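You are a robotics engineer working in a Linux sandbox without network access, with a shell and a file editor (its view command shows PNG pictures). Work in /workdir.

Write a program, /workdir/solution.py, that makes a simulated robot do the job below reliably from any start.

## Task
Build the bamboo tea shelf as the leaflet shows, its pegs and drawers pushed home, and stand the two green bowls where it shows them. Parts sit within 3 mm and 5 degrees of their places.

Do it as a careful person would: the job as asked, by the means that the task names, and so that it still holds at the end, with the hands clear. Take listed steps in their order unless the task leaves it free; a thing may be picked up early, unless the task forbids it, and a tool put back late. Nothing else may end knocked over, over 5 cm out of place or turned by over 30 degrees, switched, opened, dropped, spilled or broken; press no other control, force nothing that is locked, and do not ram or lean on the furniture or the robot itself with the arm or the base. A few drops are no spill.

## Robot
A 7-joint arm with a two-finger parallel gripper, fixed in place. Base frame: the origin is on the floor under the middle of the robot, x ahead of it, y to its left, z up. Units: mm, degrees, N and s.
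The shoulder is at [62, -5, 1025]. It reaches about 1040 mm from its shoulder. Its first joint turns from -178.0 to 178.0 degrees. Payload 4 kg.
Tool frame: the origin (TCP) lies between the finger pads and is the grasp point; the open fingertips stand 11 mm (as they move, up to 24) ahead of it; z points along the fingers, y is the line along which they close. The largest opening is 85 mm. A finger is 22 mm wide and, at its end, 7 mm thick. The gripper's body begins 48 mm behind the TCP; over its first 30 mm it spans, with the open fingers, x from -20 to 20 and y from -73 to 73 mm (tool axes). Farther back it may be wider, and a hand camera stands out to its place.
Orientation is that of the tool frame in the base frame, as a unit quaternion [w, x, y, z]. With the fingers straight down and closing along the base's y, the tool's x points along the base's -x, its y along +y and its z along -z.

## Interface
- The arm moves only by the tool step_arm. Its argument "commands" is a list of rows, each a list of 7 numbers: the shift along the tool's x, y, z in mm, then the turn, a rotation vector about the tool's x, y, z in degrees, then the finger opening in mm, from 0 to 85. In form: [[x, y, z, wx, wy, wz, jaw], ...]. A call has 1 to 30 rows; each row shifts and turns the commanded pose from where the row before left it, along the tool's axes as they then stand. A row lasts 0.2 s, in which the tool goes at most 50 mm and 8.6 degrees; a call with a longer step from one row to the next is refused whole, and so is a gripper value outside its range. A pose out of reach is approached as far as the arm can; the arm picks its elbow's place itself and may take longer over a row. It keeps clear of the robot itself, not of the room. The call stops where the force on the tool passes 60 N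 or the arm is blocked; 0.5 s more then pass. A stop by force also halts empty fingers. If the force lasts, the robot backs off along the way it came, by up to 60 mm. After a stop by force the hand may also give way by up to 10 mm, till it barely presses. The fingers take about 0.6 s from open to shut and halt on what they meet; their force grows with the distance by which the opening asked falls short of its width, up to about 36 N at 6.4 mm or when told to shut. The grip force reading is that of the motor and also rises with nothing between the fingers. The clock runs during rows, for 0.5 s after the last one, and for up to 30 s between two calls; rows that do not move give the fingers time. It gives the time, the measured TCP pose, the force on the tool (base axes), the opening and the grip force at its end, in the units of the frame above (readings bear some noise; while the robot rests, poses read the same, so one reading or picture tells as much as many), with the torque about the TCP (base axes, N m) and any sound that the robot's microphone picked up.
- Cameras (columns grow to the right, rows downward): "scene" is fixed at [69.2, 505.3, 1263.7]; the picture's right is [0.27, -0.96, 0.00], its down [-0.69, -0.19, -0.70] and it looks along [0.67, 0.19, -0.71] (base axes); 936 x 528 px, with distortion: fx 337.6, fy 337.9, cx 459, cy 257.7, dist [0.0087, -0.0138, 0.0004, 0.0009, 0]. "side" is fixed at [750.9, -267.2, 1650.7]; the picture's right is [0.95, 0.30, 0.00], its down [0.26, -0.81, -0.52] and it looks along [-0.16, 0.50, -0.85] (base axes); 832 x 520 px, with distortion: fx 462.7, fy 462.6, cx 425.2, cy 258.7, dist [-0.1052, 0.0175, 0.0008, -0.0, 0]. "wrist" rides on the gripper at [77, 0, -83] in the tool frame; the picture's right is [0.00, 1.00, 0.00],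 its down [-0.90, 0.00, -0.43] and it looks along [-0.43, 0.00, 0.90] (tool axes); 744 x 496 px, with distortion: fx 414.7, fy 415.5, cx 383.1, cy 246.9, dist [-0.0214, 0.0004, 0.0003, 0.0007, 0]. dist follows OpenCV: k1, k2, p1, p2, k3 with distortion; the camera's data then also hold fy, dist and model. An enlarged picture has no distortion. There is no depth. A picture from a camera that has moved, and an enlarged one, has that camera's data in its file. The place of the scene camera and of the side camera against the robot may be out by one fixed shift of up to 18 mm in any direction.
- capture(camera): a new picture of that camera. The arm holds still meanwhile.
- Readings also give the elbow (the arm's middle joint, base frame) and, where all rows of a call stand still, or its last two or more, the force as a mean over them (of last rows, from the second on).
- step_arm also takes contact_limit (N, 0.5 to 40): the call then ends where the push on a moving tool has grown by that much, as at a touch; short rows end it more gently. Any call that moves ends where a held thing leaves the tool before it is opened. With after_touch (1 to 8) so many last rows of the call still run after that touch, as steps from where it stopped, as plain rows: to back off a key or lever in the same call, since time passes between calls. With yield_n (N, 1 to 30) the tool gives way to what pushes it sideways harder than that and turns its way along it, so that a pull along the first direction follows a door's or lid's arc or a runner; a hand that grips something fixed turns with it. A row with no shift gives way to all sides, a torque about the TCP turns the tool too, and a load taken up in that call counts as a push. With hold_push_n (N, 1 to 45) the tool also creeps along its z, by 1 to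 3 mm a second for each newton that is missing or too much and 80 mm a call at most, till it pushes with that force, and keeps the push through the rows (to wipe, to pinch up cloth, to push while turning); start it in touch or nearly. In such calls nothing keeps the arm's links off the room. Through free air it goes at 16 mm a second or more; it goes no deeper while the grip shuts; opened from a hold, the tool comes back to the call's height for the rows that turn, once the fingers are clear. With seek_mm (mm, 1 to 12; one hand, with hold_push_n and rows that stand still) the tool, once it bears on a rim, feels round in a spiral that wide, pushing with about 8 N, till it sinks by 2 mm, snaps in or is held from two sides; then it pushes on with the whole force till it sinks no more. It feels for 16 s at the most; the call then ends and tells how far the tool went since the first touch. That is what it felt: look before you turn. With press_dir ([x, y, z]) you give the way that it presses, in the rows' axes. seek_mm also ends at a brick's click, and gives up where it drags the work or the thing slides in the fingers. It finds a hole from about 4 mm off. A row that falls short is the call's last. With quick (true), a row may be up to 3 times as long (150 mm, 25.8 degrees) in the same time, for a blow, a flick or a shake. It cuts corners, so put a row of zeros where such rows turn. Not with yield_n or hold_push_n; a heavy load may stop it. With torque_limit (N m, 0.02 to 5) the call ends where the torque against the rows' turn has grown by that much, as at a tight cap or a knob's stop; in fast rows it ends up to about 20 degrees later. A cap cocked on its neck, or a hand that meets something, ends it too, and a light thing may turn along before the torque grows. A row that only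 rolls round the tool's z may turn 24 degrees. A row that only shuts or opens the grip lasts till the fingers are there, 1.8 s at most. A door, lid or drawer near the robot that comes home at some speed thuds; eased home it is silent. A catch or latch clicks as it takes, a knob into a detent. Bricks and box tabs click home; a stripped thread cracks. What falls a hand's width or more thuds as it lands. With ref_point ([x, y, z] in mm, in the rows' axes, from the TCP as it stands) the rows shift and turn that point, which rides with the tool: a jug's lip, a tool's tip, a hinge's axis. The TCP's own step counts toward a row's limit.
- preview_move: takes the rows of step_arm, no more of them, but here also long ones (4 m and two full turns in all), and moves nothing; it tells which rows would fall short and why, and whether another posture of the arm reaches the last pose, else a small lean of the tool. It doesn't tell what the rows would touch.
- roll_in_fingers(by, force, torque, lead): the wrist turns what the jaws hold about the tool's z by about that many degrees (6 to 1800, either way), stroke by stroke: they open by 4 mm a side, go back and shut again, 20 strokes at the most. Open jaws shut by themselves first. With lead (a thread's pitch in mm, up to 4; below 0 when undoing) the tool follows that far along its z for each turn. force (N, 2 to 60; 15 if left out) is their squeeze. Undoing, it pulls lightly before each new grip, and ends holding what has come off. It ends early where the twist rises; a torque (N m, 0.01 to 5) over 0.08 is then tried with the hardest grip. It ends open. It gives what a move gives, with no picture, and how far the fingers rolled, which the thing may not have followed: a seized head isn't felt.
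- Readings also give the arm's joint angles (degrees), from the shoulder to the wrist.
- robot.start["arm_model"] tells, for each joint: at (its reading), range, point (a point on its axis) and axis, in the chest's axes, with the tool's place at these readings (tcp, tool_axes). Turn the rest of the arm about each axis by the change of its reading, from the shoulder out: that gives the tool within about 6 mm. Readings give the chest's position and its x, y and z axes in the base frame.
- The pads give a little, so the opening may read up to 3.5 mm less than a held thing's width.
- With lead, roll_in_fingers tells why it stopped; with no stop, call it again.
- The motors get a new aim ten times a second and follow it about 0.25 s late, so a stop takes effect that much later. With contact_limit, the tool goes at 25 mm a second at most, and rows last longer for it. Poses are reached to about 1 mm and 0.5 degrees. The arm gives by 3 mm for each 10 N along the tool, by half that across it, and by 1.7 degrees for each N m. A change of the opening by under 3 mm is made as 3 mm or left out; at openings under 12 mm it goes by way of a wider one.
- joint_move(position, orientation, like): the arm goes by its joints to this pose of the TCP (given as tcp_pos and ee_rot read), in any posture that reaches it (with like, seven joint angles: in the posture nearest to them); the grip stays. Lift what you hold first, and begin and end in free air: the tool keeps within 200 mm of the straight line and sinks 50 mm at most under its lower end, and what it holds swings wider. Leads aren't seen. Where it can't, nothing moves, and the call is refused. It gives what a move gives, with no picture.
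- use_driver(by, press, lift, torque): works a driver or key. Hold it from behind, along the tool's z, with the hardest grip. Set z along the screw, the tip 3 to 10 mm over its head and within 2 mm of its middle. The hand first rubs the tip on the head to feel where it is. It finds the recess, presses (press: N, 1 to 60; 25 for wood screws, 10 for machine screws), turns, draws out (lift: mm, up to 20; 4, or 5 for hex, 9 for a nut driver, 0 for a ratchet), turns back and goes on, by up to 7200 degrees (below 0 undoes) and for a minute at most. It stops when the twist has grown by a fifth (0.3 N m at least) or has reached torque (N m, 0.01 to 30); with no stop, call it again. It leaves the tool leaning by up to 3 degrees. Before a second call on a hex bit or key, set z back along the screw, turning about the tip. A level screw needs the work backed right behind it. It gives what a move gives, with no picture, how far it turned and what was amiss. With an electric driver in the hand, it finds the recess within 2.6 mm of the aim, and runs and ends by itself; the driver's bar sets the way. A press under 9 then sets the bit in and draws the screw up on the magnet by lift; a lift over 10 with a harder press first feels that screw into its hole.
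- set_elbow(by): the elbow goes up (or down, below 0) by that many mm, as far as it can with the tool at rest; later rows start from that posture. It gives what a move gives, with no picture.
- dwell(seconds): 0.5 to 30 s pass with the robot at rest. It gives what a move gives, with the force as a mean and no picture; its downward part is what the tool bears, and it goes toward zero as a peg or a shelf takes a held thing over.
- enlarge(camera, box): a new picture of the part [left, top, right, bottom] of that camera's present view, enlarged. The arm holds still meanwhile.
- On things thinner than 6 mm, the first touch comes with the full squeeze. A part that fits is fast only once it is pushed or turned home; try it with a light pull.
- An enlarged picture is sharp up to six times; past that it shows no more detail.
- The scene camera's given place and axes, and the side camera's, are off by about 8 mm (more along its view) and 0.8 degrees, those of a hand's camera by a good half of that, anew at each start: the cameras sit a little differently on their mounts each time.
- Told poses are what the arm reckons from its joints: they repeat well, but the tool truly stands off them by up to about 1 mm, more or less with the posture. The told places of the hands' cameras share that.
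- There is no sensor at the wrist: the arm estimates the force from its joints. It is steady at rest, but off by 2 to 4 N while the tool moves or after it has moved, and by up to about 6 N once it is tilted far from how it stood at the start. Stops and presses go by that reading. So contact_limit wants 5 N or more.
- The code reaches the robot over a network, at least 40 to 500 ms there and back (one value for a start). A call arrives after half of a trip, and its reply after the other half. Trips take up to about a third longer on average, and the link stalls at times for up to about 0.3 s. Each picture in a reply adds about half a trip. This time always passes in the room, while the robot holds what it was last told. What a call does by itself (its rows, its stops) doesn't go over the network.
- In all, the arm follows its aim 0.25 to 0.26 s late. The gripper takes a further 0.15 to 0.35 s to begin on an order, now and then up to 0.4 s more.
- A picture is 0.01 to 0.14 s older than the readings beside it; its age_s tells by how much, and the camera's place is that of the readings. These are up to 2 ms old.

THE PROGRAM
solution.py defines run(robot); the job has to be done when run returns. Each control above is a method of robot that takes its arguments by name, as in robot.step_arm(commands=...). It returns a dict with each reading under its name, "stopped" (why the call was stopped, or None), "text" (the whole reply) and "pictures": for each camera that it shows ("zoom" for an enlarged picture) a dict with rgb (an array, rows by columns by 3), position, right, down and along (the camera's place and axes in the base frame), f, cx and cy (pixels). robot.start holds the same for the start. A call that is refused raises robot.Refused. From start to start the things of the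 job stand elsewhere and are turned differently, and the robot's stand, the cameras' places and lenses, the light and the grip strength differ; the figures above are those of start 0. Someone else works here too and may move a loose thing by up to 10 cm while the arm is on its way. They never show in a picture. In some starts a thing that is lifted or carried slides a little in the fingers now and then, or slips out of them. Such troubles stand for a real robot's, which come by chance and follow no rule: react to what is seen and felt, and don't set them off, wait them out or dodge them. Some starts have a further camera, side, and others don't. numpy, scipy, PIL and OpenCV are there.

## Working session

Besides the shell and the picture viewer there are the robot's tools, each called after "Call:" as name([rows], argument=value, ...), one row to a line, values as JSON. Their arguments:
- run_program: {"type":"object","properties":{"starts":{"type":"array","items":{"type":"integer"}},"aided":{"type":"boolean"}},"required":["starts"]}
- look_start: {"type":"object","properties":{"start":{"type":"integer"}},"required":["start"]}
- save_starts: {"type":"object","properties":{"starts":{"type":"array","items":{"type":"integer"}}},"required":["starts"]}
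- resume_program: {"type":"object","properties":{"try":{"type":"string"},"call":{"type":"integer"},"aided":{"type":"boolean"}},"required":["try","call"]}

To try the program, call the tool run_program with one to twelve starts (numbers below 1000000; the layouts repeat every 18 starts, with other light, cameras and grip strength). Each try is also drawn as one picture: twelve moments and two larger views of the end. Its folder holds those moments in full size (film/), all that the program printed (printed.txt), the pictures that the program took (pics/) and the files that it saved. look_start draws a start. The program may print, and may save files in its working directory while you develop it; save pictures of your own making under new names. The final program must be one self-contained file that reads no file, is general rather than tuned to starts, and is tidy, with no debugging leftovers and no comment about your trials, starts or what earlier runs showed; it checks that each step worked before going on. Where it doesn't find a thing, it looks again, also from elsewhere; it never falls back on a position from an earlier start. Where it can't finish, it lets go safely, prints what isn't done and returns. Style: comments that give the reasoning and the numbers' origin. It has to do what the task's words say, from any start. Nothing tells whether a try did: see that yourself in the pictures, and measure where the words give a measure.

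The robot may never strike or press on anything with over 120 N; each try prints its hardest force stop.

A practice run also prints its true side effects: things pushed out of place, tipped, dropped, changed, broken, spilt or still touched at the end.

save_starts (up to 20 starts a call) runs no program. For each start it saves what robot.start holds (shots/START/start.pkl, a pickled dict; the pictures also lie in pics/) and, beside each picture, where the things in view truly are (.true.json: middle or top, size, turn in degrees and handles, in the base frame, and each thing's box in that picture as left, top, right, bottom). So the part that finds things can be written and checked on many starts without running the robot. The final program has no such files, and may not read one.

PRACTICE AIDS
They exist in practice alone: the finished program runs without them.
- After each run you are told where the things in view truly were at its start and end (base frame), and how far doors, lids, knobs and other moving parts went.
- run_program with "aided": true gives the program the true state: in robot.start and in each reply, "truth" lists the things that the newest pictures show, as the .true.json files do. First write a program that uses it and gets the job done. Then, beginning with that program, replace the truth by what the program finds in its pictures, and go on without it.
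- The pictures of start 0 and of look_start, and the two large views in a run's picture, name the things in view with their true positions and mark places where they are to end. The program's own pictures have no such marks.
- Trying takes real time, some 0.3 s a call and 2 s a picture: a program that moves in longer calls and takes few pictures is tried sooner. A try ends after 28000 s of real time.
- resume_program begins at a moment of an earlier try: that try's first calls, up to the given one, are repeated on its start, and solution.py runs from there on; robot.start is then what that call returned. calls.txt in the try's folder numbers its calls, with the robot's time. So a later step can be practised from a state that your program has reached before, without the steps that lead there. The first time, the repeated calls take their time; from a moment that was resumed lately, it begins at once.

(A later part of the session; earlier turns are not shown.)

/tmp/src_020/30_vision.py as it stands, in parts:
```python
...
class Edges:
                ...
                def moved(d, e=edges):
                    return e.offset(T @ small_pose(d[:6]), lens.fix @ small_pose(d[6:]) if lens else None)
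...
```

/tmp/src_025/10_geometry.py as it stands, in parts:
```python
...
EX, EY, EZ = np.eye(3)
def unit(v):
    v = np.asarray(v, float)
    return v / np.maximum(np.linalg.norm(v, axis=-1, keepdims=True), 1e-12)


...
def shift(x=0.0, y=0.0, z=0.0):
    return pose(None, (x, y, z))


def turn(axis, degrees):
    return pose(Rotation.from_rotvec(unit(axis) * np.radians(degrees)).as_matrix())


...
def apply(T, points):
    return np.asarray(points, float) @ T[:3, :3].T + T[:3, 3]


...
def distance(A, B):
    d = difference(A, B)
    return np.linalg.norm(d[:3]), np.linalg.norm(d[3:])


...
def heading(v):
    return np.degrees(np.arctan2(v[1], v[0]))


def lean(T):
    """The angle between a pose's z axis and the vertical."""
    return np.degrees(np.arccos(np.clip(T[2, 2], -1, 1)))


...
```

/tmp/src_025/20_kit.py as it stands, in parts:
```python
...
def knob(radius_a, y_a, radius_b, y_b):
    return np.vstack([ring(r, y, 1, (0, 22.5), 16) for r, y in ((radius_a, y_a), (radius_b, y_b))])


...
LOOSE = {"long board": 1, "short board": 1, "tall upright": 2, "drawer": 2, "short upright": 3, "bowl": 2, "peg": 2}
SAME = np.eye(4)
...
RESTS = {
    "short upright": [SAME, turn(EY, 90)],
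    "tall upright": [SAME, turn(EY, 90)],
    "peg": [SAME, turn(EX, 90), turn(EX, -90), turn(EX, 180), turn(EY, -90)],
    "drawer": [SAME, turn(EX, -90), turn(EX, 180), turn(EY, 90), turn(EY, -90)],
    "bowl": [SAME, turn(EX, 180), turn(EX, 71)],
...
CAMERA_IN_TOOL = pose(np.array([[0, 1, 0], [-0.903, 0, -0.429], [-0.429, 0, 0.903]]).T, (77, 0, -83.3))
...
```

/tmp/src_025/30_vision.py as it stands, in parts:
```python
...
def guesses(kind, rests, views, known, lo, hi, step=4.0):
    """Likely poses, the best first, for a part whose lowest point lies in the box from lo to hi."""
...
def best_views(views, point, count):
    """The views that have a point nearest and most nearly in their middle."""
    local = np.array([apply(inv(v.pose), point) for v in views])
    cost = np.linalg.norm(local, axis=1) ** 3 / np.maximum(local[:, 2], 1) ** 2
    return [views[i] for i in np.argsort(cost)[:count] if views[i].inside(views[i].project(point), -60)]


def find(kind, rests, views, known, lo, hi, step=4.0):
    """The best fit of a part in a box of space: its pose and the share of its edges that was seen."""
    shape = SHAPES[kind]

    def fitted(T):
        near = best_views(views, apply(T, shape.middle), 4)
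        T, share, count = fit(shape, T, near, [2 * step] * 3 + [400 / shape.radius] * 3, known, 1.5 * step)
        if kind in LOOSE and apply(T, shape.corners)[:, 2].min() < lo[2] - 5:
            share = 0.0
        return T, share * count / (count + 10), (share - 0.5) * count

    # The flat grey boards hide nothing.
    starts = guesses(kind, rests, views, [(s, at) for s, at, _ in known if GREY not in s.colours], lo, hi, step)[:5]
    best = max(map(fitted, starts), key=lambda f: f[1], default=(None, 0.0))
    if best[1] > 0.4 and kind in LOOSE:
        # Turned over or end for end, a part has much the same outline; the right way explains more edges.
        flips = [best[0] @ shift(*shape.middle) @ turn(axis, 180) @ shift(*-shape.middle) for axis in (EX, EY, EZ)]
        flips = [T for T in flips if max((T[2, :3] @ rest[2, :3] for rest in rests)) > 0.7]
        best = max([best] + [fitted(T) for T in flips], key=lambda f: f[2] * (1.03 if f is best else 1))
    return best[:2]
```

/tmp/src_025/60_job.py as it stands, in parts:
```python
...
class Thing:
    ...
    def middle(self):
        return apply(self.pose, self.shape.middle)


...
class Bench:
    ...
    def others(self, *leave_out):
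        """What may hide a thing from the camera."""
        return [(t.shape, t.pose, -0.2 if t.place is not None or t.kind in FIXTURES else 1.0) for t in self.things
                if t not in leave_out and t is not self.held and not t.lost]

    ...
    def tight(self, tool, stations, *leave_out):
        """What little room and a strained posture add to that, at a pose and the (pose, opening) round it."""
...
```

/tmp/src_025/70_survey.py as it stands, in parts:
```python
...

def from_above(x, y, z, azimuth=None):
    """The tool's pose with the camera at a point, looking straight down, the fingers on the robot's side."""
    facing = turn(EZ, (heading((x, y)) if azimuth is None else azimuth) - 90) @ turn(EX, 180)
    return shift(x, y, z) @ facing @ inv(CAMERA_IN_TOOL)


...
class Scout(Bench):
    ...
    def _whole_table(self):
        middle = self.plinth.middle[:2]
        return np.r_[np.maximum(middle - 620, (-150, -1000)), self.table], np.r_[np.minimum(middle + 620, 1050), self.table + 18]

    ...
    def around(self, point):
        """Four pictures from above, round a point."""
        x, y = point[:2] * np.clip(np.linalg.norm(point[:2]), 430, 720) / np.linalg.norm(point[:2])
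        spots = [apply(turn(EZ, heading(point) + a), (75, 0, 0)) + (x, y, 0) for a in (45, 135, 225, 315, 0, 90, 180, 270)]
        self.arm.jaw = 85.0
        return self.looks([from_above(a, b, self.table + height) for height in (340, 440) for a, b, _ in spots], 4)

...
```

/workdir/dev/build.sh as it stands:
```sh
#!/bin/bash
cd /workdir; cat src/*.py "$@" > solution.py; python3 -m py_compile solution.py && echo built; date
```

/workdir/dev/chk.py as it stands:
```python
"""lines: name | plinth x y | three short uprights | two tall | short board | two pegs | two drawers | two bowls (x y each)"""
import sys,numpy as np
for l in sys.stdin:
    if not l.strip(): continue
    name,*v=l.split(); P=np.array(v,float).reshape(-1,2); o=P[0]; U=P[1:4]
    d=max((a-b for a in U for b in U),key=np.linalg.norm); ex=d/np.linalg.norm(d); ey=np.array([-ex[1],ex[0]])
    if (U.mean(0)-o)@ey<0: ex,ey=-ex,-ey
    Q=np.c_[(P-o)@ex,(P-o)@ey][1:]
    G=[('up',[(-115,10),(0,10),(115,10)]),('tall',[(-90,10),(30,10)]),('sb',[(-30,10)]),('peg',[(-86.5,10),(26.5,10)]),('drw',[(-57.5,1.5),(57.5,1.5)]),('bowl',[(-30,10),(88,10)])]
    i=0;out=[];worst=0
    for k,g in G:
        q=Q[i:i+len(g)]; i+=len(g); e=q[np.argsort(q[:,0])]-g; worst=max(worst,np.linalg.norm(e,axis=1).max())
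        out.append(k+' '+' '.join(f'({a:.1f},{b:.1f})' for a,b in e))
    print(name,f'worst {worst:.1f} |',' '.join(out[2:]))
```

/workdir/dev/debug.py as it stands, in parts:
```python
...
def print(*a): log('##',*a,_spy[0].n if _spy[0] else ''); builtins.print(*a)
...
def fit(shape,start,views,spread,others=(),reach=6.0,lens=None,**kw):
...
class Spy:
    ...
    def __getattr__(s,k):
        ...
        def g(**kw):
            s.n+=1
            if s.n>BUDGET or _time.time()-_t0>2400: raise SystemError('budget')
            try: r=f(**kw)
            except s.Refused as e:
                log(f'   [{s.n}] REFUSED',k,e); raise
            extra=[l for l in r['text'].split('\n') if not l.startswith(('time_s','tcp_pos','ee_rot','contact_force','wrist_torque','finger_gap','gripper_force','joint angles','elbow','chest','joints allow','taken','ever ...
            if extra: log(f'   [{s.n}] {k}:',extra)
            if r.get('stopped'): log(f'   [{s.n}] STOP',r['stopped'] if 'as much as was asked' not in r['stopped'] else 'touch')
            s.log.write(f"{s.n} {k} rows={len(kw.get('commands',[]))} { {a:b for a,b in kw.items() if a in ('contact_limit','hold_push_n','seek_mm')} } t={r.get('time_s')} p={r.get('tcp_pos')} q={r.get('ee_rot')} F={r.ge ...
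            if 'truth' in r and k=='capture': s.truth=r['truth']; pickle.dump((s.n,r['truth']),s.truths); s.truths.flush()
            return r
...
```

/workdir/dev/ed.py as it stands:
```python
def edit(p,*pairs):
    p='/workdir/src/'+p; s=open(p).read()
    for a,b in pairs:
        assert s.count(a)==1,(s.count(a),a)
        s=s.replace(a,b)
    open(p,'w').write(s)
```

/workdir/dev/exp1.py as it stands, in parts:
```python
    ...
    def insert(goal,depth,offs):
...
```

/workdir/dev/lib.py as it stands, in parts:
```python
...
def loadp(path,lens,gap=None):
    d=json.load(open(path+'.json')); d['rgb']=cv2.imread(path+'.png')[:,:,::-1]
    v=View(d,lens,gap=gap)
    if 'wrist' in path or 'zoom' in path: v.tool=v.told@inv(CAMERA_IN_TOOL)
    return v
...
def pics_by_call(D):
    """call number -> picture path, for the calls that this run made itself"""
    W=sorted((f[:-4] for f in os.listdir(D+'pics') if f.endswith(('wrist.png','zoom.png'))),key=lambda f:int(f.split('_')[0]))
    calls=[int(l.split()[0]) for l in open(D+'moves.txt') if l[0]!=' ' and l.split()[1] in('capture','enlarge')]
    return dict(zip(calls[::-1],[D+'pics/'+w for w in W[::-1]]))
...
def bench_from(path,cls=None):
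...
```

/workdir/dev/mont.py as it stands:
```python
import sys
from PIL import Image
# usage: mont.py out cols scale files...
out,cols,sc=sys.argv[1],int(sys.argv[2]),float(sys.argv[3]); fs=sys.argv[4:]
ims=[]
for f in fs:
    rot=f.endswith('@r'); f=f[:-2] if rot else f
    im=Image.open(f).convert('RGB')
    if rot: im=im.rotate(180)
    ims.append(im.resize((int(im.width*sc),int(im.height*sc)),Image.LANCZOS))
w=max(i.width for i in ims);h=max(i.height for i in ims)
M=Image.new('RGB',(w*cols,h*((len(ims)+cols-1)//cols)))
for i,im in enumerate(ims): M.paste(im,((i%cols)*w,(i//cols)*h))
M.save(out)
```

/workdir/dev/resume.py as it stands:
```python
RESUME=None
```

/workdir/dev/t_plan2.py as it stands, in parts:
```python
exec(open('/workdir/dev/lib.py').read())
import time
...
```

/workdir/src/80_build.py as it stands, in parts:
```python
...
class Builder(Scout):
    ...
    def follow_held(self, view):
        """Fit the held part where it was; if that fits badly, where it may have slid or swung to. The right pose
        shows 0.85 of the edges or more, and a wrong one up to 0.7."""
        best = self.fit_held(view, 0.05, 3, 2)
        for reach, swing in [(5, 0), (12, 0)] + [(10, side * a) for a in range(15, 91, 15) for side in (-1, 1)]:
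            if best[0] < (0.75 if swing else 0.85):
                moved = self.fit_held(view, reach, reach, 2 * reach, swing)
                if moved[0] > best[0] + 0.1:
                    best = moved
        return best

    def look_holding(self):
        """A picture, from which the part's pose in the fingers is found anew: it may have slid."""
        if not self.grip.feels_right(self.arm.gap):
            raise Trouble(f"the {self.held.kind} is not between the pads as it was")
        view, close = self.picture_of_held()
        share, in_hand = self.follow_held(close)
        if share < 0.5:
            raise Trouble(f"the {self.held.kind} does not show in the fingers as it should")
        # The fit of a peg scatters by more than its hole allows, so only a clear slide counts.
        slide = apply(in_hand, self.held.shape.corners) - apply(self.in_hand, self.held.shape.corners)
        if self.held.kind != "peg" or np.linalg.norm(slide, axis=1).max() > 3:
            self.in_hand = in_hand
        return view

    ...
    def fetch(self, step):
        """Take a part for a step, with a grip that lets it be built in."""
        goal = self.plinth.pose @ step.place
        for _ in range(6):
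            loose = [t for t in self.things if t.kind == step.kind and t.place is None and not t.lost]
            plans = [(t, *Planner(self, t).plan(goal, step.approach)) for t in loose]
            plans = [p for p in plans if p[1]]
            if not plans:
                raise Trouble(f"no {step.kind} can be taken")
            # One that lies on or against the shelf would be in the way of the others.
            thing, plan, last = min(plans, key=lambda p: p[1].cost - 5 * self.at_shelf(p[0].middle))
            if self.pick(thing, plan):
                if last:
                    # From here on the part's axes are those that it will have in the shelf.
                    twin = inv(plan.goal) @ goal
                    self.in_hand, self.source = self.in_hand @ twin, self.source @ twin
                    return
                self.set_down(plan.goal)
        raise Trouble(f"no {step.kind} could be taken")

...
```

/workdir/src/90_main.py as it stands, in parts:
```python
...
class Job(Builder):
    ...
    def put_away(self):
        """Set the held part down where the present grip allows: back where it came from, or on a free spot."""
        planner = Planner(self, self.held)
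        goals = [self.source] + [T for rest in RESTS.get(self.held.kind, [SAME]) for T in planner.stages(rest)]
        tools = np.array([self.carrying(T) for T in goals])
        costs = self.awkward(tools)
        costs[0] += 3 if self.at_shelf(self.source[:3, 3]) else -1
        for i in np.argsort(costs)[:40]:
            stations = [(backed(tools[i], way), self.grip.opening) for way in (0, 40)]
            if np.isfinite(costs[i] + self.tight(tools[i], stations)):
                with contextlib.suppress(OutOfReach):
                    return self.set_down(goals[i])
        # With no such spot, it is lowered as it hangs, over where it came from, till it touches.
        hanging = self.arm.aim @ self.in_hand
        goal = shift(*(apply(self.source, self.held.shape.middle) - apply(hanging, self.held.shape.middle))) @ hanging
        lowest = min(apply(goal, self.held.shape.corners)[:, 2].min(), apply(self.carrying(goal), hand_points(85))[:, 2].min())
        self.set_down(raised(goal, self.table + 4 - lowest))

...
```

View /tmp/m.png

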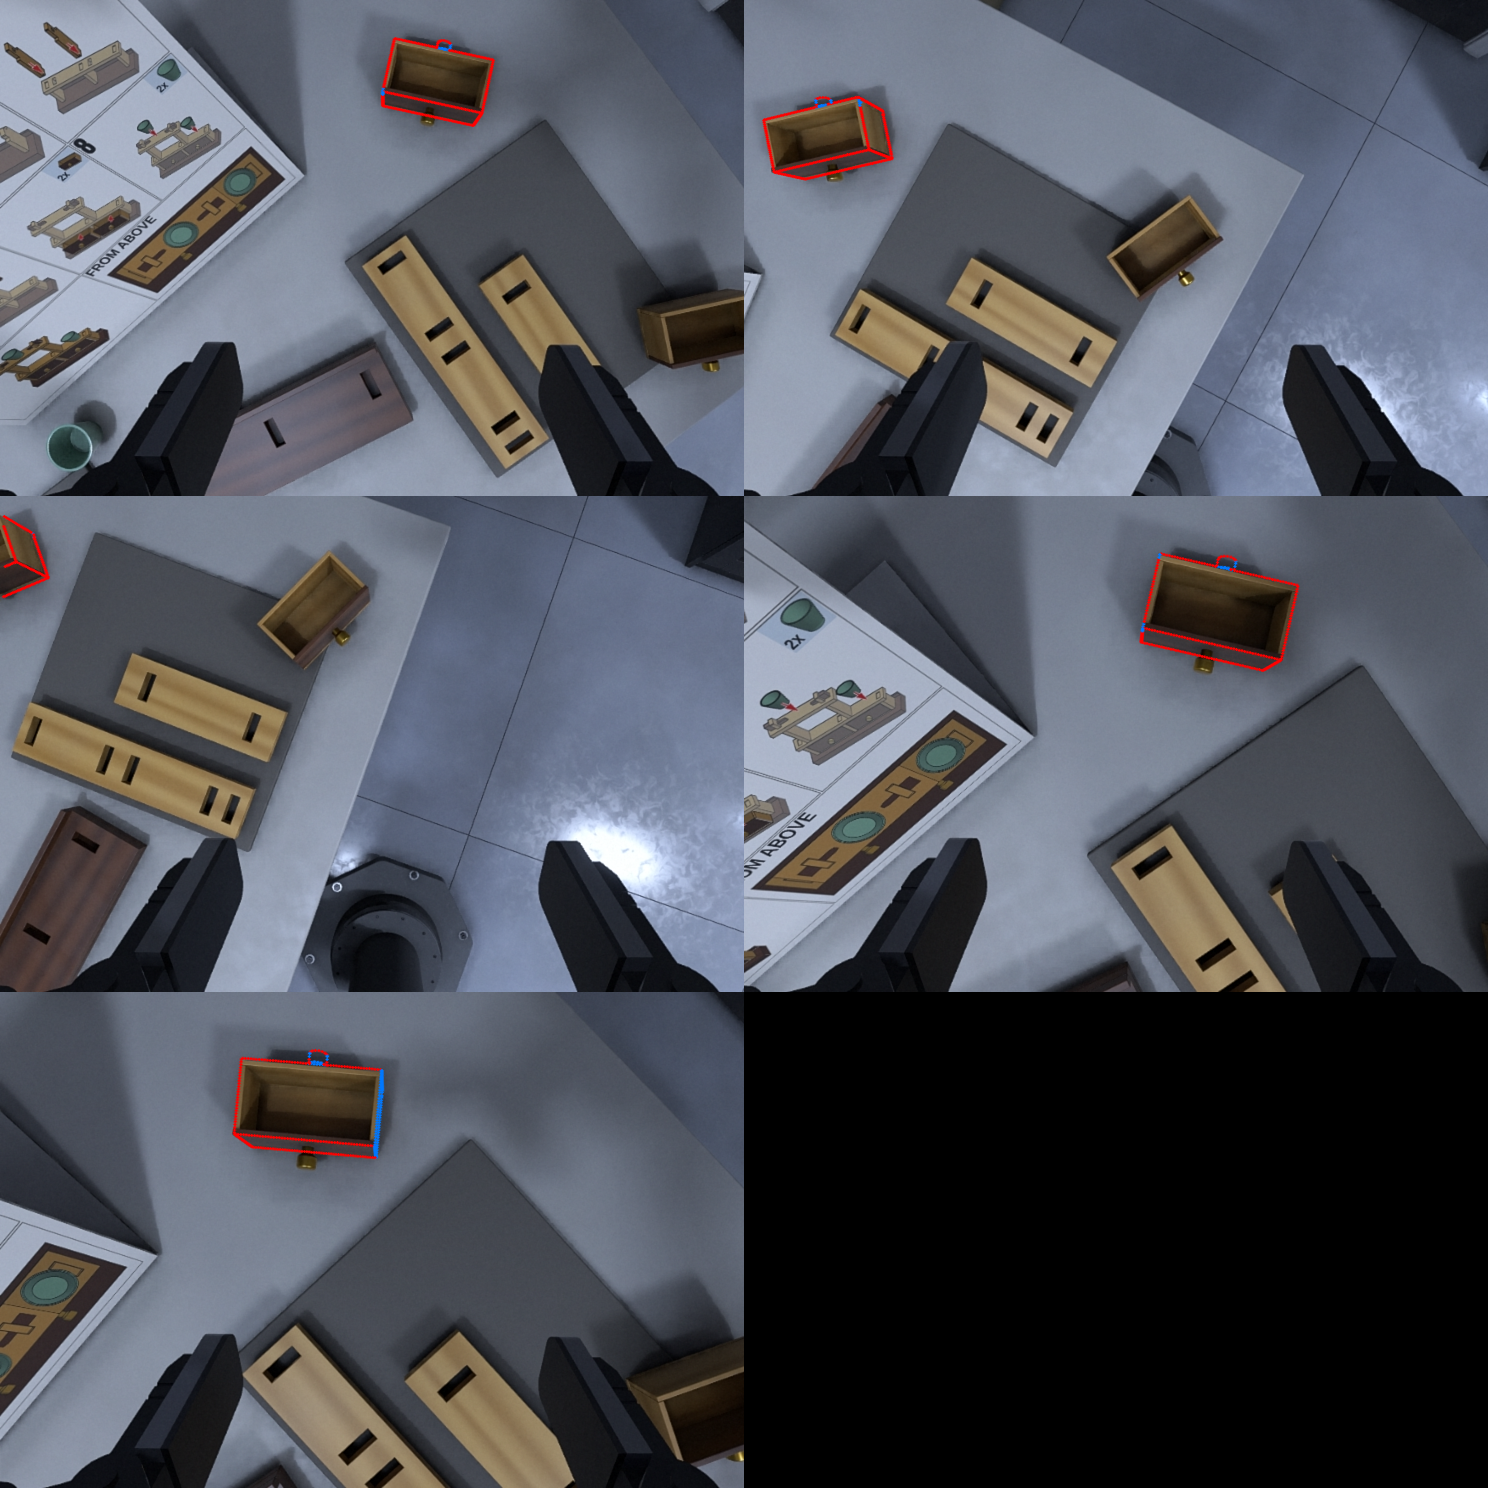

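```bash
cd /workdir; cat > /tmp/e.py <<'EOF'
import sys; sys.path.insert(0,'/workdir/dev')
from ed import edit
edit('30_vision.py',
('''        # Turned over or end for end, a part has much the same outline; the right way explains more edges.
        flips = [best[0] @ shift(*shape.middle) @ turn(axis, 180) @ shift(*-shape.middle) for axis in (EX, EY, EZ)]
''','''        # Turned over or end for end, a part has much the same outline; the right way explains more edges.
        # A drawer's outline is that of its box, without the knob.
        pivot = shape.middle * (1, 0, 1)
        flips = [best[0] @ shift(*pivot) @ turn(axis, 180) @ shift(*-pivot) for axis in (EX, EY, EZ)]
'''))
edit('70_survey.py',
('''def from_above(x, y, z, azimuth=None):
    """The tool's pose with the camera at a point, looking straight down, the fingers on the robot's side."""
    facing = turn(EZ, (heading((x, y)) if azimuth is None else azimuth) - 90) @ turn(EX, 180)
''','''def from_above(x, y, z, outward=0):
    """The tool's pose with the camera at a point, looking down or some degrees outward, the fingers on the robot's side."""
    facing = turn(EZ, heading((x, y)) - 90) @ turn(EX, 180 + outward)
'''),
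('''        """Four pictures from above, round a point."""
        x, y = point[:2] * np.clip(np.linalg.norm(point[:2]), 430, 720) / np.linalg.norm(point[:2])
''','''        """Four pictures from above, round a point; a very near or far one is seen at a slant."""
        radius = np.linalg.norm(point[:2])
        beyond = radius - np.clip(radius, 430, 720)
        x, y = point[:2] * (1 - beyond / radius)
'''),
('''[from_above(a, b, self.table + height) for height in (340, 440) for a, b, _ in spots], 4)''',
 '''[from_above(a, b, self.table + height, heading((height, beyond)))
                           for height in (340, 440) for a, b, _ in spots], 4)'''))
edit('80_build.py',
('''            if not plans:
                raise''','''            if not plans:
                # They may lie otherwise than it seemed, so they are to be looked for anew.
                for thing in loose:
                    thing.lost = True
                raise'''))
edit('90_main.py',('if np.isfinite(costs[i] + self.tight(tools[i], stations)):','if np.isfinite(costs[i]) and np.isfinite(self.tight(tools[i], stations)):'))
EOF
python3 /tmp/e.py; cat > /tmp/t.py <<'EOF'
exec(open('/workdir/dev/lib.py').read())
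D='/workdir/runs/026_start20/'
B=bench_from(D+'state0.pkl'); P=pics_by_call(D)
th=[t for t in B.things if t.kind=='drawer' and t.middle[0]>600][0]
V={c:loadp(p,B.arm.lens,85) for c,p in P.items() if c<=99}
B.things=[t for t in B.things if t is not th and t.kind not in('bowl','peg','short upright','rack','mat')]
sv=[V[c] for c in sorted(V) if c<=36]
T,s=find('drawer',[SAME],sv[-14:],B.others(),*B._whole_table()); print(None if T is None else (apply(T,th.shape.middle),heading(T[:3,0]),lean(T)),s)
for g in guesses('drawer',[SAME],sv,[(s,a) for s,a,_ in B.others()],*B._whole_table())[:8]: print(np.round(apply(g,th.shape.middle)),round(heading(g[:3,0])))
p=th.middle; lo,hi=np.r_[p[:2]-190,B.table],np.r_[p[:2]+190,B.table+25]
T,s=find('drawer',RESTS['drawer'],[V[c] for c in (90,93,96,99)],B.others(),lo,hi); print(None if T is None else (apply(T,th.shape.middle),heading(T[:3,0]),lean(T)),s)
EOF
python3 /tmp/t.py; dev/log.sh 026_start19 'STEP 7' 150 'refit|measure |home  at|way_left peg|frame|fitted' | awk '/STEP 9/{exit} {print}'
```

```text
(array([431.82, 119.48, 757.98]), np.float64(-89.40258989679631), np.float64(10.080666992111134)) 0.257952132170636
[ 663. -563.  755.] -138
[ 675. -575.  751.] 42
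[435. 121. 763.] -93
[439. 117. 771.] 93
(array([ 665.64, -563.69,  749.29]), np.float64(-139.24987631831635), np.float64(0.11704774253697593)) 0.8059297777937164
STEP 7 peg 379 t 344
 PICK peg [351. 288. 746.] cost -0.1 grip [-12. 0. 28.] 16 [1. 0 0.] lean 0 0 379
 fit177 fit_held [-0.1 0.1 0 -0.1 0 0.2] 1.00 n 113 pic 393
 [397] STOP stopped in row 19: the held thing left the tool; the commanded pose is now the measured one
## Trouble: the part left the fingers. 397
## The peg has slipped out of the fingers. 398
INSPECT 398
 fit181 way_left short_board [-0.2 0.2 -0.2 0.4 0 -0.1] 0.93 n 447 pic 407
 MEASURE short board [-0.2 0.2 -0.2 0.4 0 -0.1]
 SEARCH 419 [('peg', (array([442., 248., 747.]), 2))]
 after inspect: done [0, 1, 2, 3, 4, 5, 6] lost []
STEP 7 peg 419 t 376
 PICK peg [442. 248. 747.] cost 1.2 grip [-20. 0. 29.] 16 [0.9 0 0.3] lean 18 20 419
 fit186 fit_held [-0.2 0.2 0. -0.1 0 0.5] 0.99 n 100 pic 432
 fit187 fit_held [0. 0 -0.1 0.1 -0.7 0 ] 1.00 n 98 pic 439
 fit189 fit_held [0. -0.2 0. 0. 0 0 ] 0.98 n 100 pic 447
 STANDING peg [49.2 1.2 0 -0.1 0 0.1] [49.2 1.4 0. 0. 0. 0.1] 447
 fit190 fit_held [0. 0.2 -0.1 0. -0.8 -0.1] 1.00 n 97 pic 452
 fit191 fit_held [0. 0.1 -0.1 0. -0.7 -0.1] 1.00 n 97 pic 455
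 ENTERED 7.6 nominal [7.6 1.3 0.8 -0.1 0.2 0.1] F [1.2 0. -1.3] 459
 ENTERED 17.3 nominal [17.4 1. 0.9 -0.1 0.2 0.1] F [0.4 0.4 -1.9] 462
 MEASURE peg [-14.6 0.6 -0.2 0.7 -0.2 0.1]
 MEASURE peg [0.1 0.1 -0.1 -0.1 0.4 -0.1]
STEP 8 peg 493 t 448
 PICK peg [304. 104. 738.] cost 0.7 grip [-8. 0. 30.] 16 [1. 0. -0.2] lean 10 10 493
 fit216 fit_held [-0.6 0.2 0 -0.1 0 -0.1] 0.94 n 126 pic 506
 fit217 fit_held [0. 0 -0.1 -0.1 -1.5 0. ] 0.91 n 128 pic 512
 fit219 fit_held [-0.2 0. 0. 0. 0. 0 ] 0.97 n 127 pic 520
 STANDING peg [50. 0. -0.4 -0.2 -0.1 0. ] [49.7 0 0. 0. 0 0. ] 520
 fit220 fit_held [0. -0.1 0.1 0. 1.2 0.2] 0.91 n 122 pic 525
 fit221 fit_held [0. -0.2 0.1 0 2.2 0.3] 0.78 n 117 pic 528
 fit222 fit_held [-2.5 0.1 2.3 0.1 -1.5 0.2] 0.89 n 117 pic 528
 FOLLOW peg 0.89 [-2.8 -0.1 -2.6 0.1 1.5 -0.2] 528
 ENTERED 2.8 nominal [8.3 0.1 -0.2 -0.4 -0.1 0.2] F [0.1 0.2 -0.8] 532
 fit225 fit_held [0. 0 0.1 0.1 -0.9 0.2] 0.88 n 112 pic 538
 ENTERED 0.8 nominal [9. 0 0.8 0.1 -0.2 0.1] F [0.5 0.1 -2.2] 542
 fit228 fit_held [0 0 -0.1 0.3 0.7 0.1] 0.66 n 115 pic 548
 fit229 fit_held [-0.7 -0.1 0.3 0.2 3. 0.2] 0.65 n 120 pic 548
 fit230 fit_held [-0.5 -0.1 0.1 0.2 3. 0.1] 0.65 n 120 pic 548
 fit231 fit_held [-0.5 -0.1 0.3 0.3 18. 0.1] 0.65 n 120 pic 548
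 fit232 fit_held [-0.7 -0.1 0.1 0.2 -12. 0.2] 0.66 n 119 pic 548
 fit233 fit_held [-0.2 -0.1 -0.1 0.3 32.6 0.1] 0.66 n 117 pic 548
 fit234 fit_held [-1.5 -0.4 -0.8 -0.1 -17. 0 ] 0.68 n 131 pic 548
 fit235 fit_held [-0.3 0.1 3.6 0.1 46.8 0.1] 0.62 n 106 pic 548
 fit236 fit_held [17.6 -0.7 -3.4 -0.1 -3.5 -0.8] 0.70 n 134 pic 548
 fit237 fit_held [-1.7 0.3 -13.8 0.3 6.2 -0.1] 0.74 n 81 pic 548
 fit238 fit_held [6.3 0.4 0.3 -0.2 0.3 0.1] 0.73 n 151 pic 548
 fit239 fit_held [-5.4 0.3 -14.1 0.4 26.1 -0.3] 0.77 n 76 pic 548
 FOLLOW peg 0.77 [-2.4 -0.1 8.1 0.4 48.9 -0.2] 548
 SWAY 6 548
 ENTERED 0.6 nominal [1.8 0.3 -0.9 0.2 0.1 0.2] F [3. -0.2 -0.1] 552
## Trouble: the peg does not go in. 556
 fit244 fit_held [0. -0.2 -5.3 0.3 2. -0.2] 0.83 n 106 pic 559
 fit245 fit_held [1.4 -0.3 -1.5 0.4 5.7 0 ] 0.92 n 102 pic 559
 fit246 fit_held [-1.1 -0.5 3.3 0.2 16.5 0.5] 0.85 n 89 pic 559
 FOLLOW peg 0.83 [0. 0.3 5.6 0.3 -2. 0.3] 559
STEP 8 peg 559 t 532
 fit247 fit_held [0. -0.1 -0.4 0.4 1. -0.1] 0.83 n 94 pic 563
 fit248 fit_held [-2.4 0 2.7 0.6 -6.9 -0.2] 0.81 n 93 pic 563
 fit249 fit_held [-4.4 -0.1 -1.6 0.3 4.2 0 ] 0.83 n 87 pic 563
 SWAY 0 563
 fit252 fit_held [0 -0.1 -0.5 0.4 1. -0.1] 0.86 n 94 pic 567
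## Trouble: the peg has in the fingers, so that the hand has no room. 567
 fit253 fit_held [0. -0.1 0 0.4 -0.1 0 ] 0.84 n 106 pic 569
 fit254 fit_held [1.7 -0.1 3.9 0.4 4.1 0. ] 0.91 n 101 pic 569
 fit255 fit_held [1.9 -0.1 4.4 0.4 4.6 0.1] 0.91 n 100 pic 569
PUT AWAY 569
 fit256 fit_held [1.7 -0.3 3.7 0.4 4.1 0.4] 0.89 n 101 pic 572
 [573] STOP touch
INSPECT 576
 MEASURE peg [-1.5 0.2 0 0.5 -1.3 -0.7]
 after inspect: done [0, 1, 2, 3, 4, 5, 6, 7] lost []
STEP 8 peg 586 t 554
 PICK peg [305. 105. 753.] cost 1.7 grip [-1. 0. 28.] 16 [0.9 0. -0.5] lean 31 30 586
 fit274 fit_held [0 0.1 0 -0.1 -0.1 -0.1] 0.98 n 141 pic 599
 fit275 fit_held [0. 0. -0.2 -0.1 -0.5 -0.1] 0.97 n 140 pic 605
 fit277 fit_held [0.7 0.1 0 0. 0. -0.1] 0.94 n 144 pic 613
 STANDING peg [51.1 -0.7 0.1 0.2 0. -0.1] [51.8 -0.7 0. 0. 0 0.1] 613
 fit278 fit_held [0 -0.1 0 0.1 0.3 0.2] 0.96 n 143 pic 618
 fit279 fit_held [0 0 -0.2 0. 2.7 -0.1] 0.91 n 90 pic 621
 ENTERED 9.1 nominal [8.8 -0.2 -0.3 0. 0 0. ] F [-0.1 1.6 0. ] 625
 ENTERED 18.9 nominal [18.7 -0.5 -0.5 -0.1 0 0.1] F [0.6 -0.3 -0.5] 628
 MEASURE peg [-13.1 -0.4 -0.4 0.3 0.3 -0.1]
 MEASURE peg [-0.1 -0.6 -0.6 0.1 0.6 0.1]
```

```bash
cd /workdir; python3 dev/mont.py /tmp/m.png 2 1.0 runs/026_start19/fits/2{19,20,21,22,25,28}.jpg; cat >> /tmp/t.py <<'EOF'
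g=guesses('drawer',[SAME],sv,[(s,a) for s,a,_ in B.others()],*B._whole_table())[0]
T,s,n=fit(th.shape,g,best_views(sv,apply(g,th.shape.middle),4),[8]*3+[400/th.shape.radius]*3,B.others(),6); print(apply(T,th.shape.middle),lean(T),s,n,apply(T,th.shape.corners)[:,2].min()-B.table)
EOF
python3 /tmp/t.py | tail -1
```

```text
[ 667.44 -563.49  746.73] 0.5372906228908197 0.782523183639805 945 -6.1118334105901795
```

View /tmp/m.png

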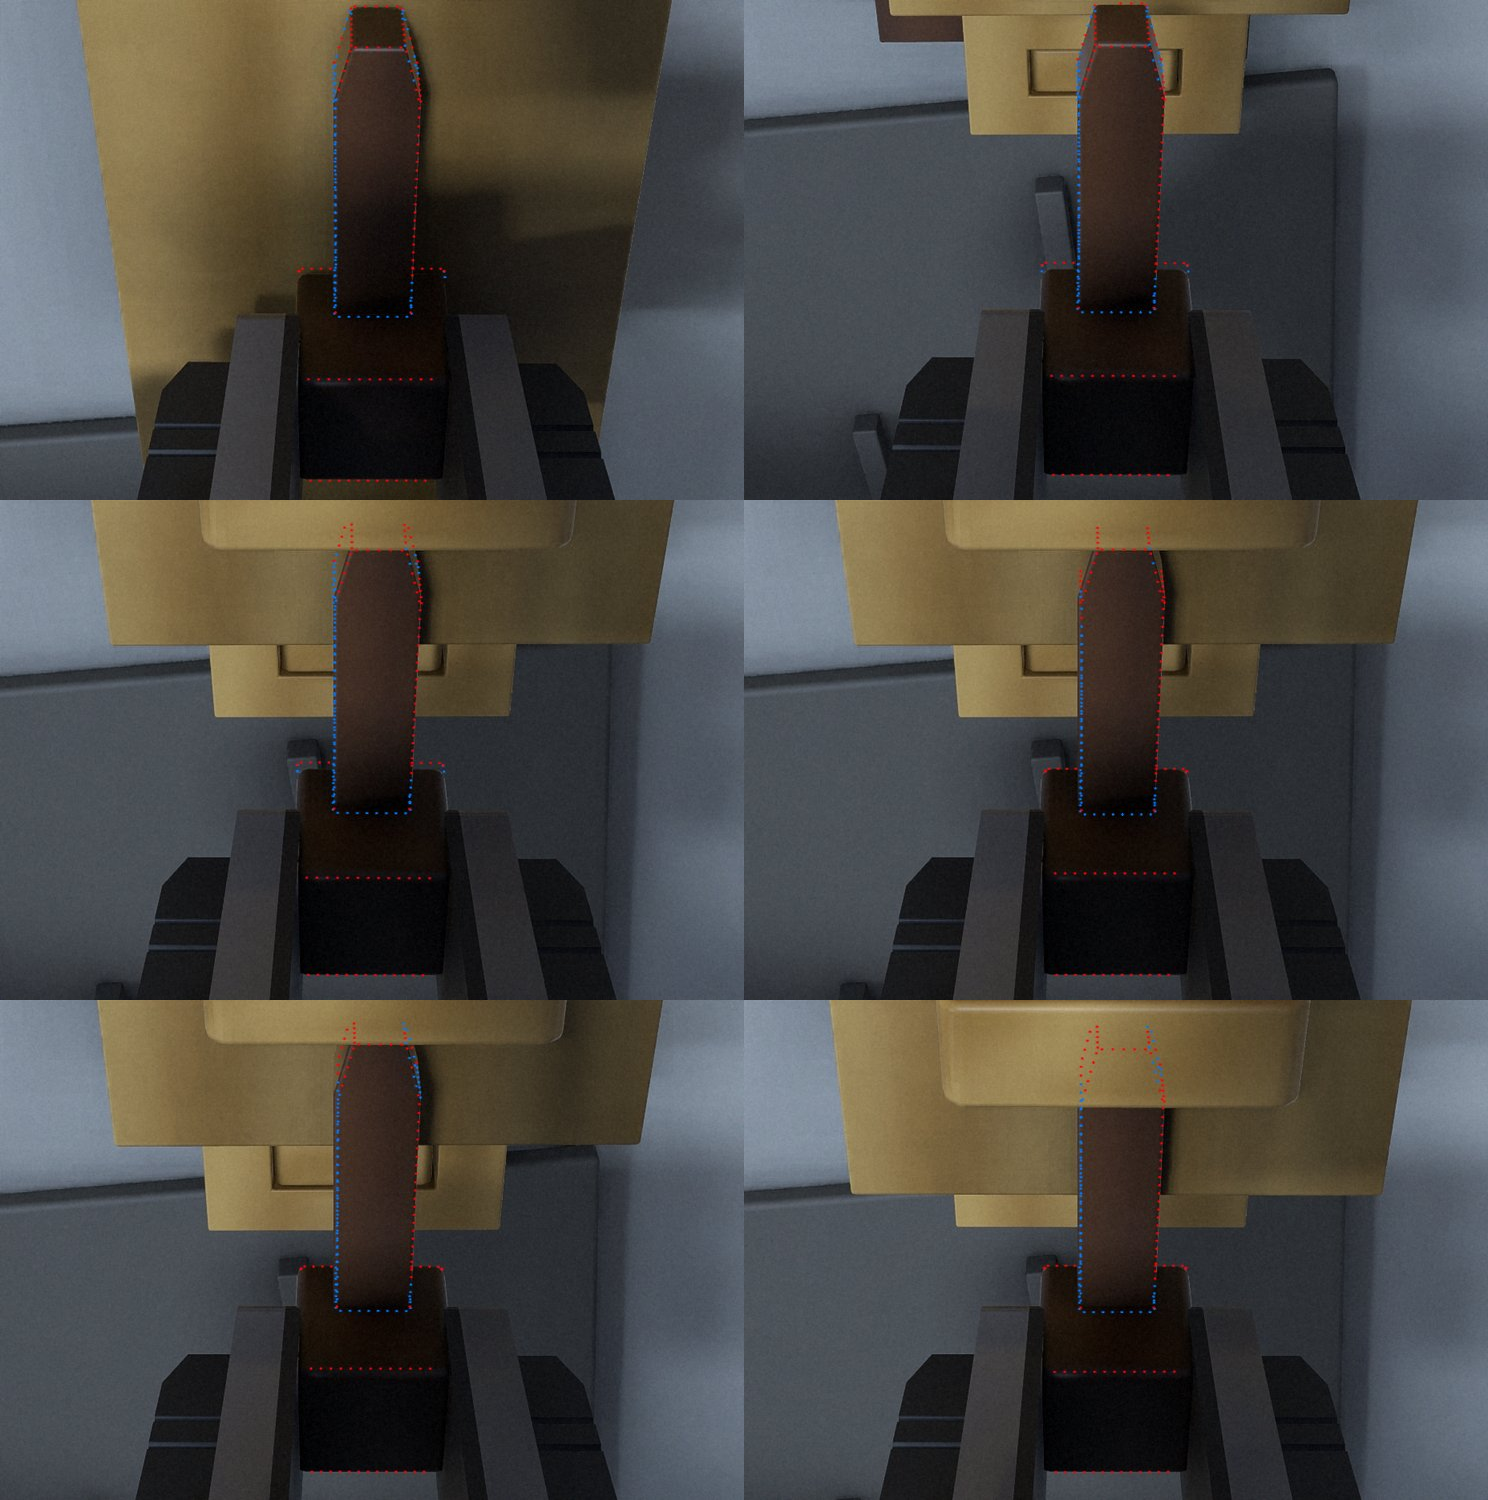

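```bash
cd /workdir; cat > /tmp/e.py <<'EOF'
import sys; sys.path.insert(0,'/workdir/dev')
from ed import edit
edit('30_vision.py',
('''        if kind in LOOSE and apply(T, shape.corners)[:, 2].min() < lo[2] - 5:
            share = 0.0
''','''        # Pictures tell a height to 2 % of their distance; a fit that sinks in deeper is a wrong one.
        sunk = lo[2] - apply(T, shape.corners)[:, 2].min()
        if kind in LOOSE and near and sunk > 0.02 * distance(near[0].pose, T)[0]:
            share = 0.0
'''))
edit('80_build.py',
('''        shows 0.85 of the edges or more, and a wrong one up to 0.7."""''','''        shows about 0.9 of the edges, and a wrong one up to 0.75."""'''),
('''                if moved[0] > best[0] + 0.1:''','''                if moved[0] > best[0] + (0.2 if swing else 0.1):'''),
('''        # The fit of a peg scatters by more than its hole allows, so only a clear slide counts.
        slide = apply(in_hand, self.held.shape.corners) - apply(self.in_hand, self.held.shape.corners)
        if self.held.kind != "peg" or np.linalg.norm(slide, axis=1).max() > 3:
''','''        # Along the line of sight a peg's fit scatters by more than its hole allows, so only a slide across it counts.
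        was, now = (apply(T, self.held.shape.corners) - CAMERA_IN_TOOL[:3, 3] for T in (self.in_hand, in_hand))
        if self.held.kind != "peg" or np.linalg.norm(np.cross(now, unit(was)), axis=1).max() > 2:
'''))
EOF
python3 /tmp/e.py; python3 /tmp/t.py | head -1;  dev/log.sh 026_start21 'STEP 3' 400 'refit|measure |home  at|way_left [pd]|frame|fitted|fit_held' | awk '/STEP 11/{exit} {print}' | cut -c1-140
```

```text
(array([ 667.44, -563.49,  746.73]), np.float64(-139.3063809411796), np.float64(0.5372906228908197)) 0.7743292236016919
STEP 3 long board 147 t 154
 PICK long board [659. 160. 754.] cost 0.3 grip [0. 0. -13.] 56 [1. 0. 0.] lean 0 0 147
 [164] STOP stopped in row 3: the held thing left the tool; the commanded pose is now the measured one
## Trouble: the part left the fingers. 164
## The long board has slipped out of the fingers. 165
INSPECT 165
 fit089 way_left short_upright [0. 0.6 -0.2 0.9 -0.1 -0.3] 0.93 n 237 pic 174
 MEASURE short upright [0. 0.6 -0.2 0.9 -0.1 -0.3]
 fit090 way_left short_upright [-0.1 0.5 0 0.2 0.1 -0.2] 0.92 n 387 pic 174
 MEASURE short upright [-0.1 0.5 0 0.2 0.1 -0.2]
 fit091 way_left short_upright [-0.2 -0.2 0.4 -0.2 -0.2 0.1] 0.93 n 248 pic 174
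 MEASURE short upright [-0.2 -0.2 0.4 -0.2 -0.2 0.1]
 fit093 way_left long_board [-0.2 -1.4 -1.6 -3.2 -0.4 -0.1] 0.32 n 825 pic 174
 MEASURE long board None
 SEARCH 186 [('long board', (array([473., 265., 737.]), 0))]
 after inspect: done [0, 1, 2] lost []
STEP 3 long board 186 t 183
 PICK long board [473. 265. 737.] cost 1.8 grip [0 0. 23.] 56 [-1. 0. 0] lean 0 0 186
 way_left [-0.7 0.3 0.6 0.2 -0.1 0.1] F [-1.9 -1.9 4.5]
 fit109 way_left long_board [0 0. 0.1 -0.1 0.1 0. ] 0.97 n 263 pic 216
 MEASURE long board [0 0. 0.1 -0.1 0.1 0. ]
STEP 4 tall upright 216 t 212
 PICK tall upright [263. 570. 796.] cost -0.3 grip [0 0. 65.] 56 [-1. 0. 0] lean 0 0 216
 FOLLOW tall upright 0.94 [-0.3 -0.2 -5.5 -0.1 0.4 -0.1] 231
 way_left [-0.2 0.4 -0.5 0.1 0.1 -0.1] F [-0.1 -1.8 3.9]
 fit126 way_left tall_upright [-0.2 0.1 -0.3 0 0.2 0 ] 0.90 n 171 pic 246
 MEASURE tall upright [-0.2 0.1 -0.3 0 0.2 0 ]
STEP 5 tall upright 246 t 233
 PICK tall upright [230. 601. 796.] cost -0.3 grip [0 0. 65.] 56 [-1. 0. 0] lean 0 0 246
 way_left [-0.2 0.4 -0.1 0 0.1 -0.1] F [0.1 -2.3 5.5]
 fit140 way_left tall_upright [0.4 0.2 -0.6 0. 0 -0.2] 0.89 n 171 pic 276
 MEASURE tall upright [0.4 0.2 -0.6 0. 0 -0.2]
STEP 6 short board 276 t 256
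 PICK short board [689. 66. 754.] cost -0.3 grip [0. 0. -6.] 56 [1. 0. 0.] lean 0 0 276
 way_left [0.7 0.3 0.9 0 -0.1 0.1] F [-1.1 -2.1 3.4]
 fit154 way_left short_board [0.2 0.1 0.1 0.1 -0.3 0 ] 0.96 n 176 pic 306
 MEASURE short board [0.2 0.1 0.1 0.1 -0.3 0 ]
STEP 7 peg 306 t 280
 PICK peg [208. 455. 749.] cost -0.1 grip [-12. 0. 28.] 16 [1. 0 0.] lean 2 0 306
 STANDING peg [49.6 0.8 0. 0.1 0.1 -0.1] [50. 1.1 0. 0.2 0. 0.1] 333
 ENTERED 6.9 nominal [7.5 0.4 -0.3 0.1 0 0.2] F [-3.1 -0.6 -0.3] 345
 ENTERED 16.1 nominal [16.9 0.3 -0.3 0.1 0 0.2] F [0.3 0.1 1. ] 348
 MEASURE peg [-14.7 0.8 -0.2 0.6 -1.2 -1.4]
 MEASURE peg [0.3 0.3 -0.2 0.1 1.2 0 ]
STEP 8 peg 379 t 348
 PICK peg [291. 361. 748.] cost 0.9 grip [-12. 0. 28.] 16 [1. 0 0.] lean 1 0 379
 STANDING peg [50.2 -0.1 0.6 -0.3 0. -0.1] [49.9 -0.3 0. -0.2 0. -0.2] 409
 ENTERED 7.3 nominal [7.3 -0.3 0.7 -0.1 -0.1 -0.2] F [0.2 -1.4 0.2] 421
 ENTERED 16.9 nominal [17.3 0.3 0.4 -0.1 -0.1 -0.2] F [-0.8 -0.3 -0.5] 424
 MEASURE peg [-13.8 0.2 -0.1 0. 0.2 0.6]
 MEASURE peg [0 0.3 -0.3 0.1 0.5 0.1]
STEP 9 drawer 456 t 434
 PICK drawer [730. -94. 760.] cost 2.7 grip [-28. -26. 48.] 5 [1. 0 0.] lean 2 0 456
 [473] STOP touch
 PICK drawer [184. 518. 760.] cost 1.9 grip [0. -51. 38.] 14 [0 0.9 0.5] lean 30 30 476
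 [484] STOP touch
## Trouble: the fingers met something on the way to the drawer. 484
INSPECT 486
 MEASURE peg [0 0.2 -0.4 0.6 -0.6 0 ]
 MEASURE peg [-0.2 -0.1 -0.9 -1.3 -1. 0.7]
 after inspect: done [0, 1, 2, 3, 4, 5, 6, 7, 8] lost []
STEP 9 drawer 496 t 491
 PICK drawer [185. 518. 759.] cost 2.6 grip [-28. -26. 48.] 5 [1. 0 0.] lean 3 0 496
## Trouble: the drawer, or something next to it, is not where it was. 502
INSPECT 503
 MEASURE peg [0 0.1 -0.1 0.9 -0.5 -0.1]
 MEASURE peg [-0.2 0 -0.7 -0.8 -1. 0.7]
 SEARCH 524 [('drawer', (array([224., 486., 759.]), 1))]
 after inspect: done [0, 1, 2, 3, 4, 5, 6, 7, 8] lost []
STEP 9 drawer 524 t 521
 PICK drawer [224. 486. 759.] cost 1.8 grip [0. -51. 38.] 14 [0 0.9 0.5] lean 29 30 524
 way_left [-1.1 -49.1 0.7 -1. 0.8 0.1] F [1.1 -0.9 0.3]
 way_left [-0.6 -39.4 0.6 -0.7 0. 0. ] F [0.6 0. -0.7]
 MEASURE drawer [0.1 -39.6 -2.6 0.2 -0.2 -0.4]
 MEASURE drawer [-0.1 -0.4 0.5 -0.8 -0.3 -0.3]
STEP 10 drawer 573 t 576
 PICK drawer [847. 205. 757.] cost 2.8 grip [50. 1. 50.] 3.5 [0. -0.9 0.5] lean 27 30 573
 [589] STOP touch
 PICK drawer [723. -16. 759.] cost 0.4 grip [50. -9. 48.] 3.5 [0. 1. 0] lean 3 0 592
 way_left [0. -49. -0.1 -0.2 0.1 0.6] F [0.7 -0.8 -0.3]
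 way_left [0.3 -39.1 0.4 0.3 0.1 -0.1] F [-1.1 -1.7 -0.2]
 MEASURE drawer [1.4 -37.7 0.2 1. -1.5 -1.8]
 MEASURE drawer [-0.2 -0.5 0.9 -0.4 -0.6 -0.3]
```

```bash
cd /workdir; sed -i 's/_t0>2400/_t0>4000/' dev/debug.py; dev/build.sh dev/debug.py dev/resume.py dev/exp5.py; python3 dev/chk.py <<'EOF'
18 504 373 508 381 404 430 612 333 535 368 426 418 481 393 532 369 429 418 453 398 556 349 480 393 589 346
19 520 -42 533 73 530 -41 527 -156 532 49 530 -71 531 -11 533 47 530 -68 523 16 521 -98 533 -10 529 -130
21 534 334 541 342 458 421 625 262 563 322 477 404 520 363 479 402 561 324 493 376 577 296 521 364 605 282
EOF
for s in 18 19 21; do grep -E 'MEASURE bowl' runs/026_start$s/log.txt | tail -2; done
```

```text
built
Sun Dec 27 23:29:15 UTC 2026
18 worst 2.2 | sb (0.7,-1.6) peg (-0.5,-0.9) (0.6,-1.8) drw (0.7,-0.4) (-0.2,-1.3) bowl (-0.2,-2.0) (0.4,1.5)
19 worst 3.2 | sb (-1.3,0.2) peg (-2.8,0.7) (-0.8,0.7) drw (-0.6,-0.0) (-1.5,1.0) bowl (-2.3,2.2) (-0.3,1.3)
21 worst 2.8 | sb (-0.1,1.3) peg (-0.2,1.3) (-0.1,1.4) drw (-1.2,0.6) (-0.2,0.6) bowl (-0.1,2.8) (-0.7,1.3)
   MEASURE bowl [ 0.4  2.   0.6  0.2 -0.1  0. ]
   MEASURE bowl [-0.8 -0.7  0.9  0.4  0.5  0.4]
   MEASURE bowl [ 0.3  0.4  0.4  0.3 -0.2 -0. ]
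   MEASURE bowl [-1.3  1.7  0.7  0.6  0.5 -0.4]
   MEASURE bowl [-0.4  0.1  0.6  0.8 -0.4  0.1]
   MEASURE bowl [-0.6  0.9  0.7 -0.   0.5  0. ]
```

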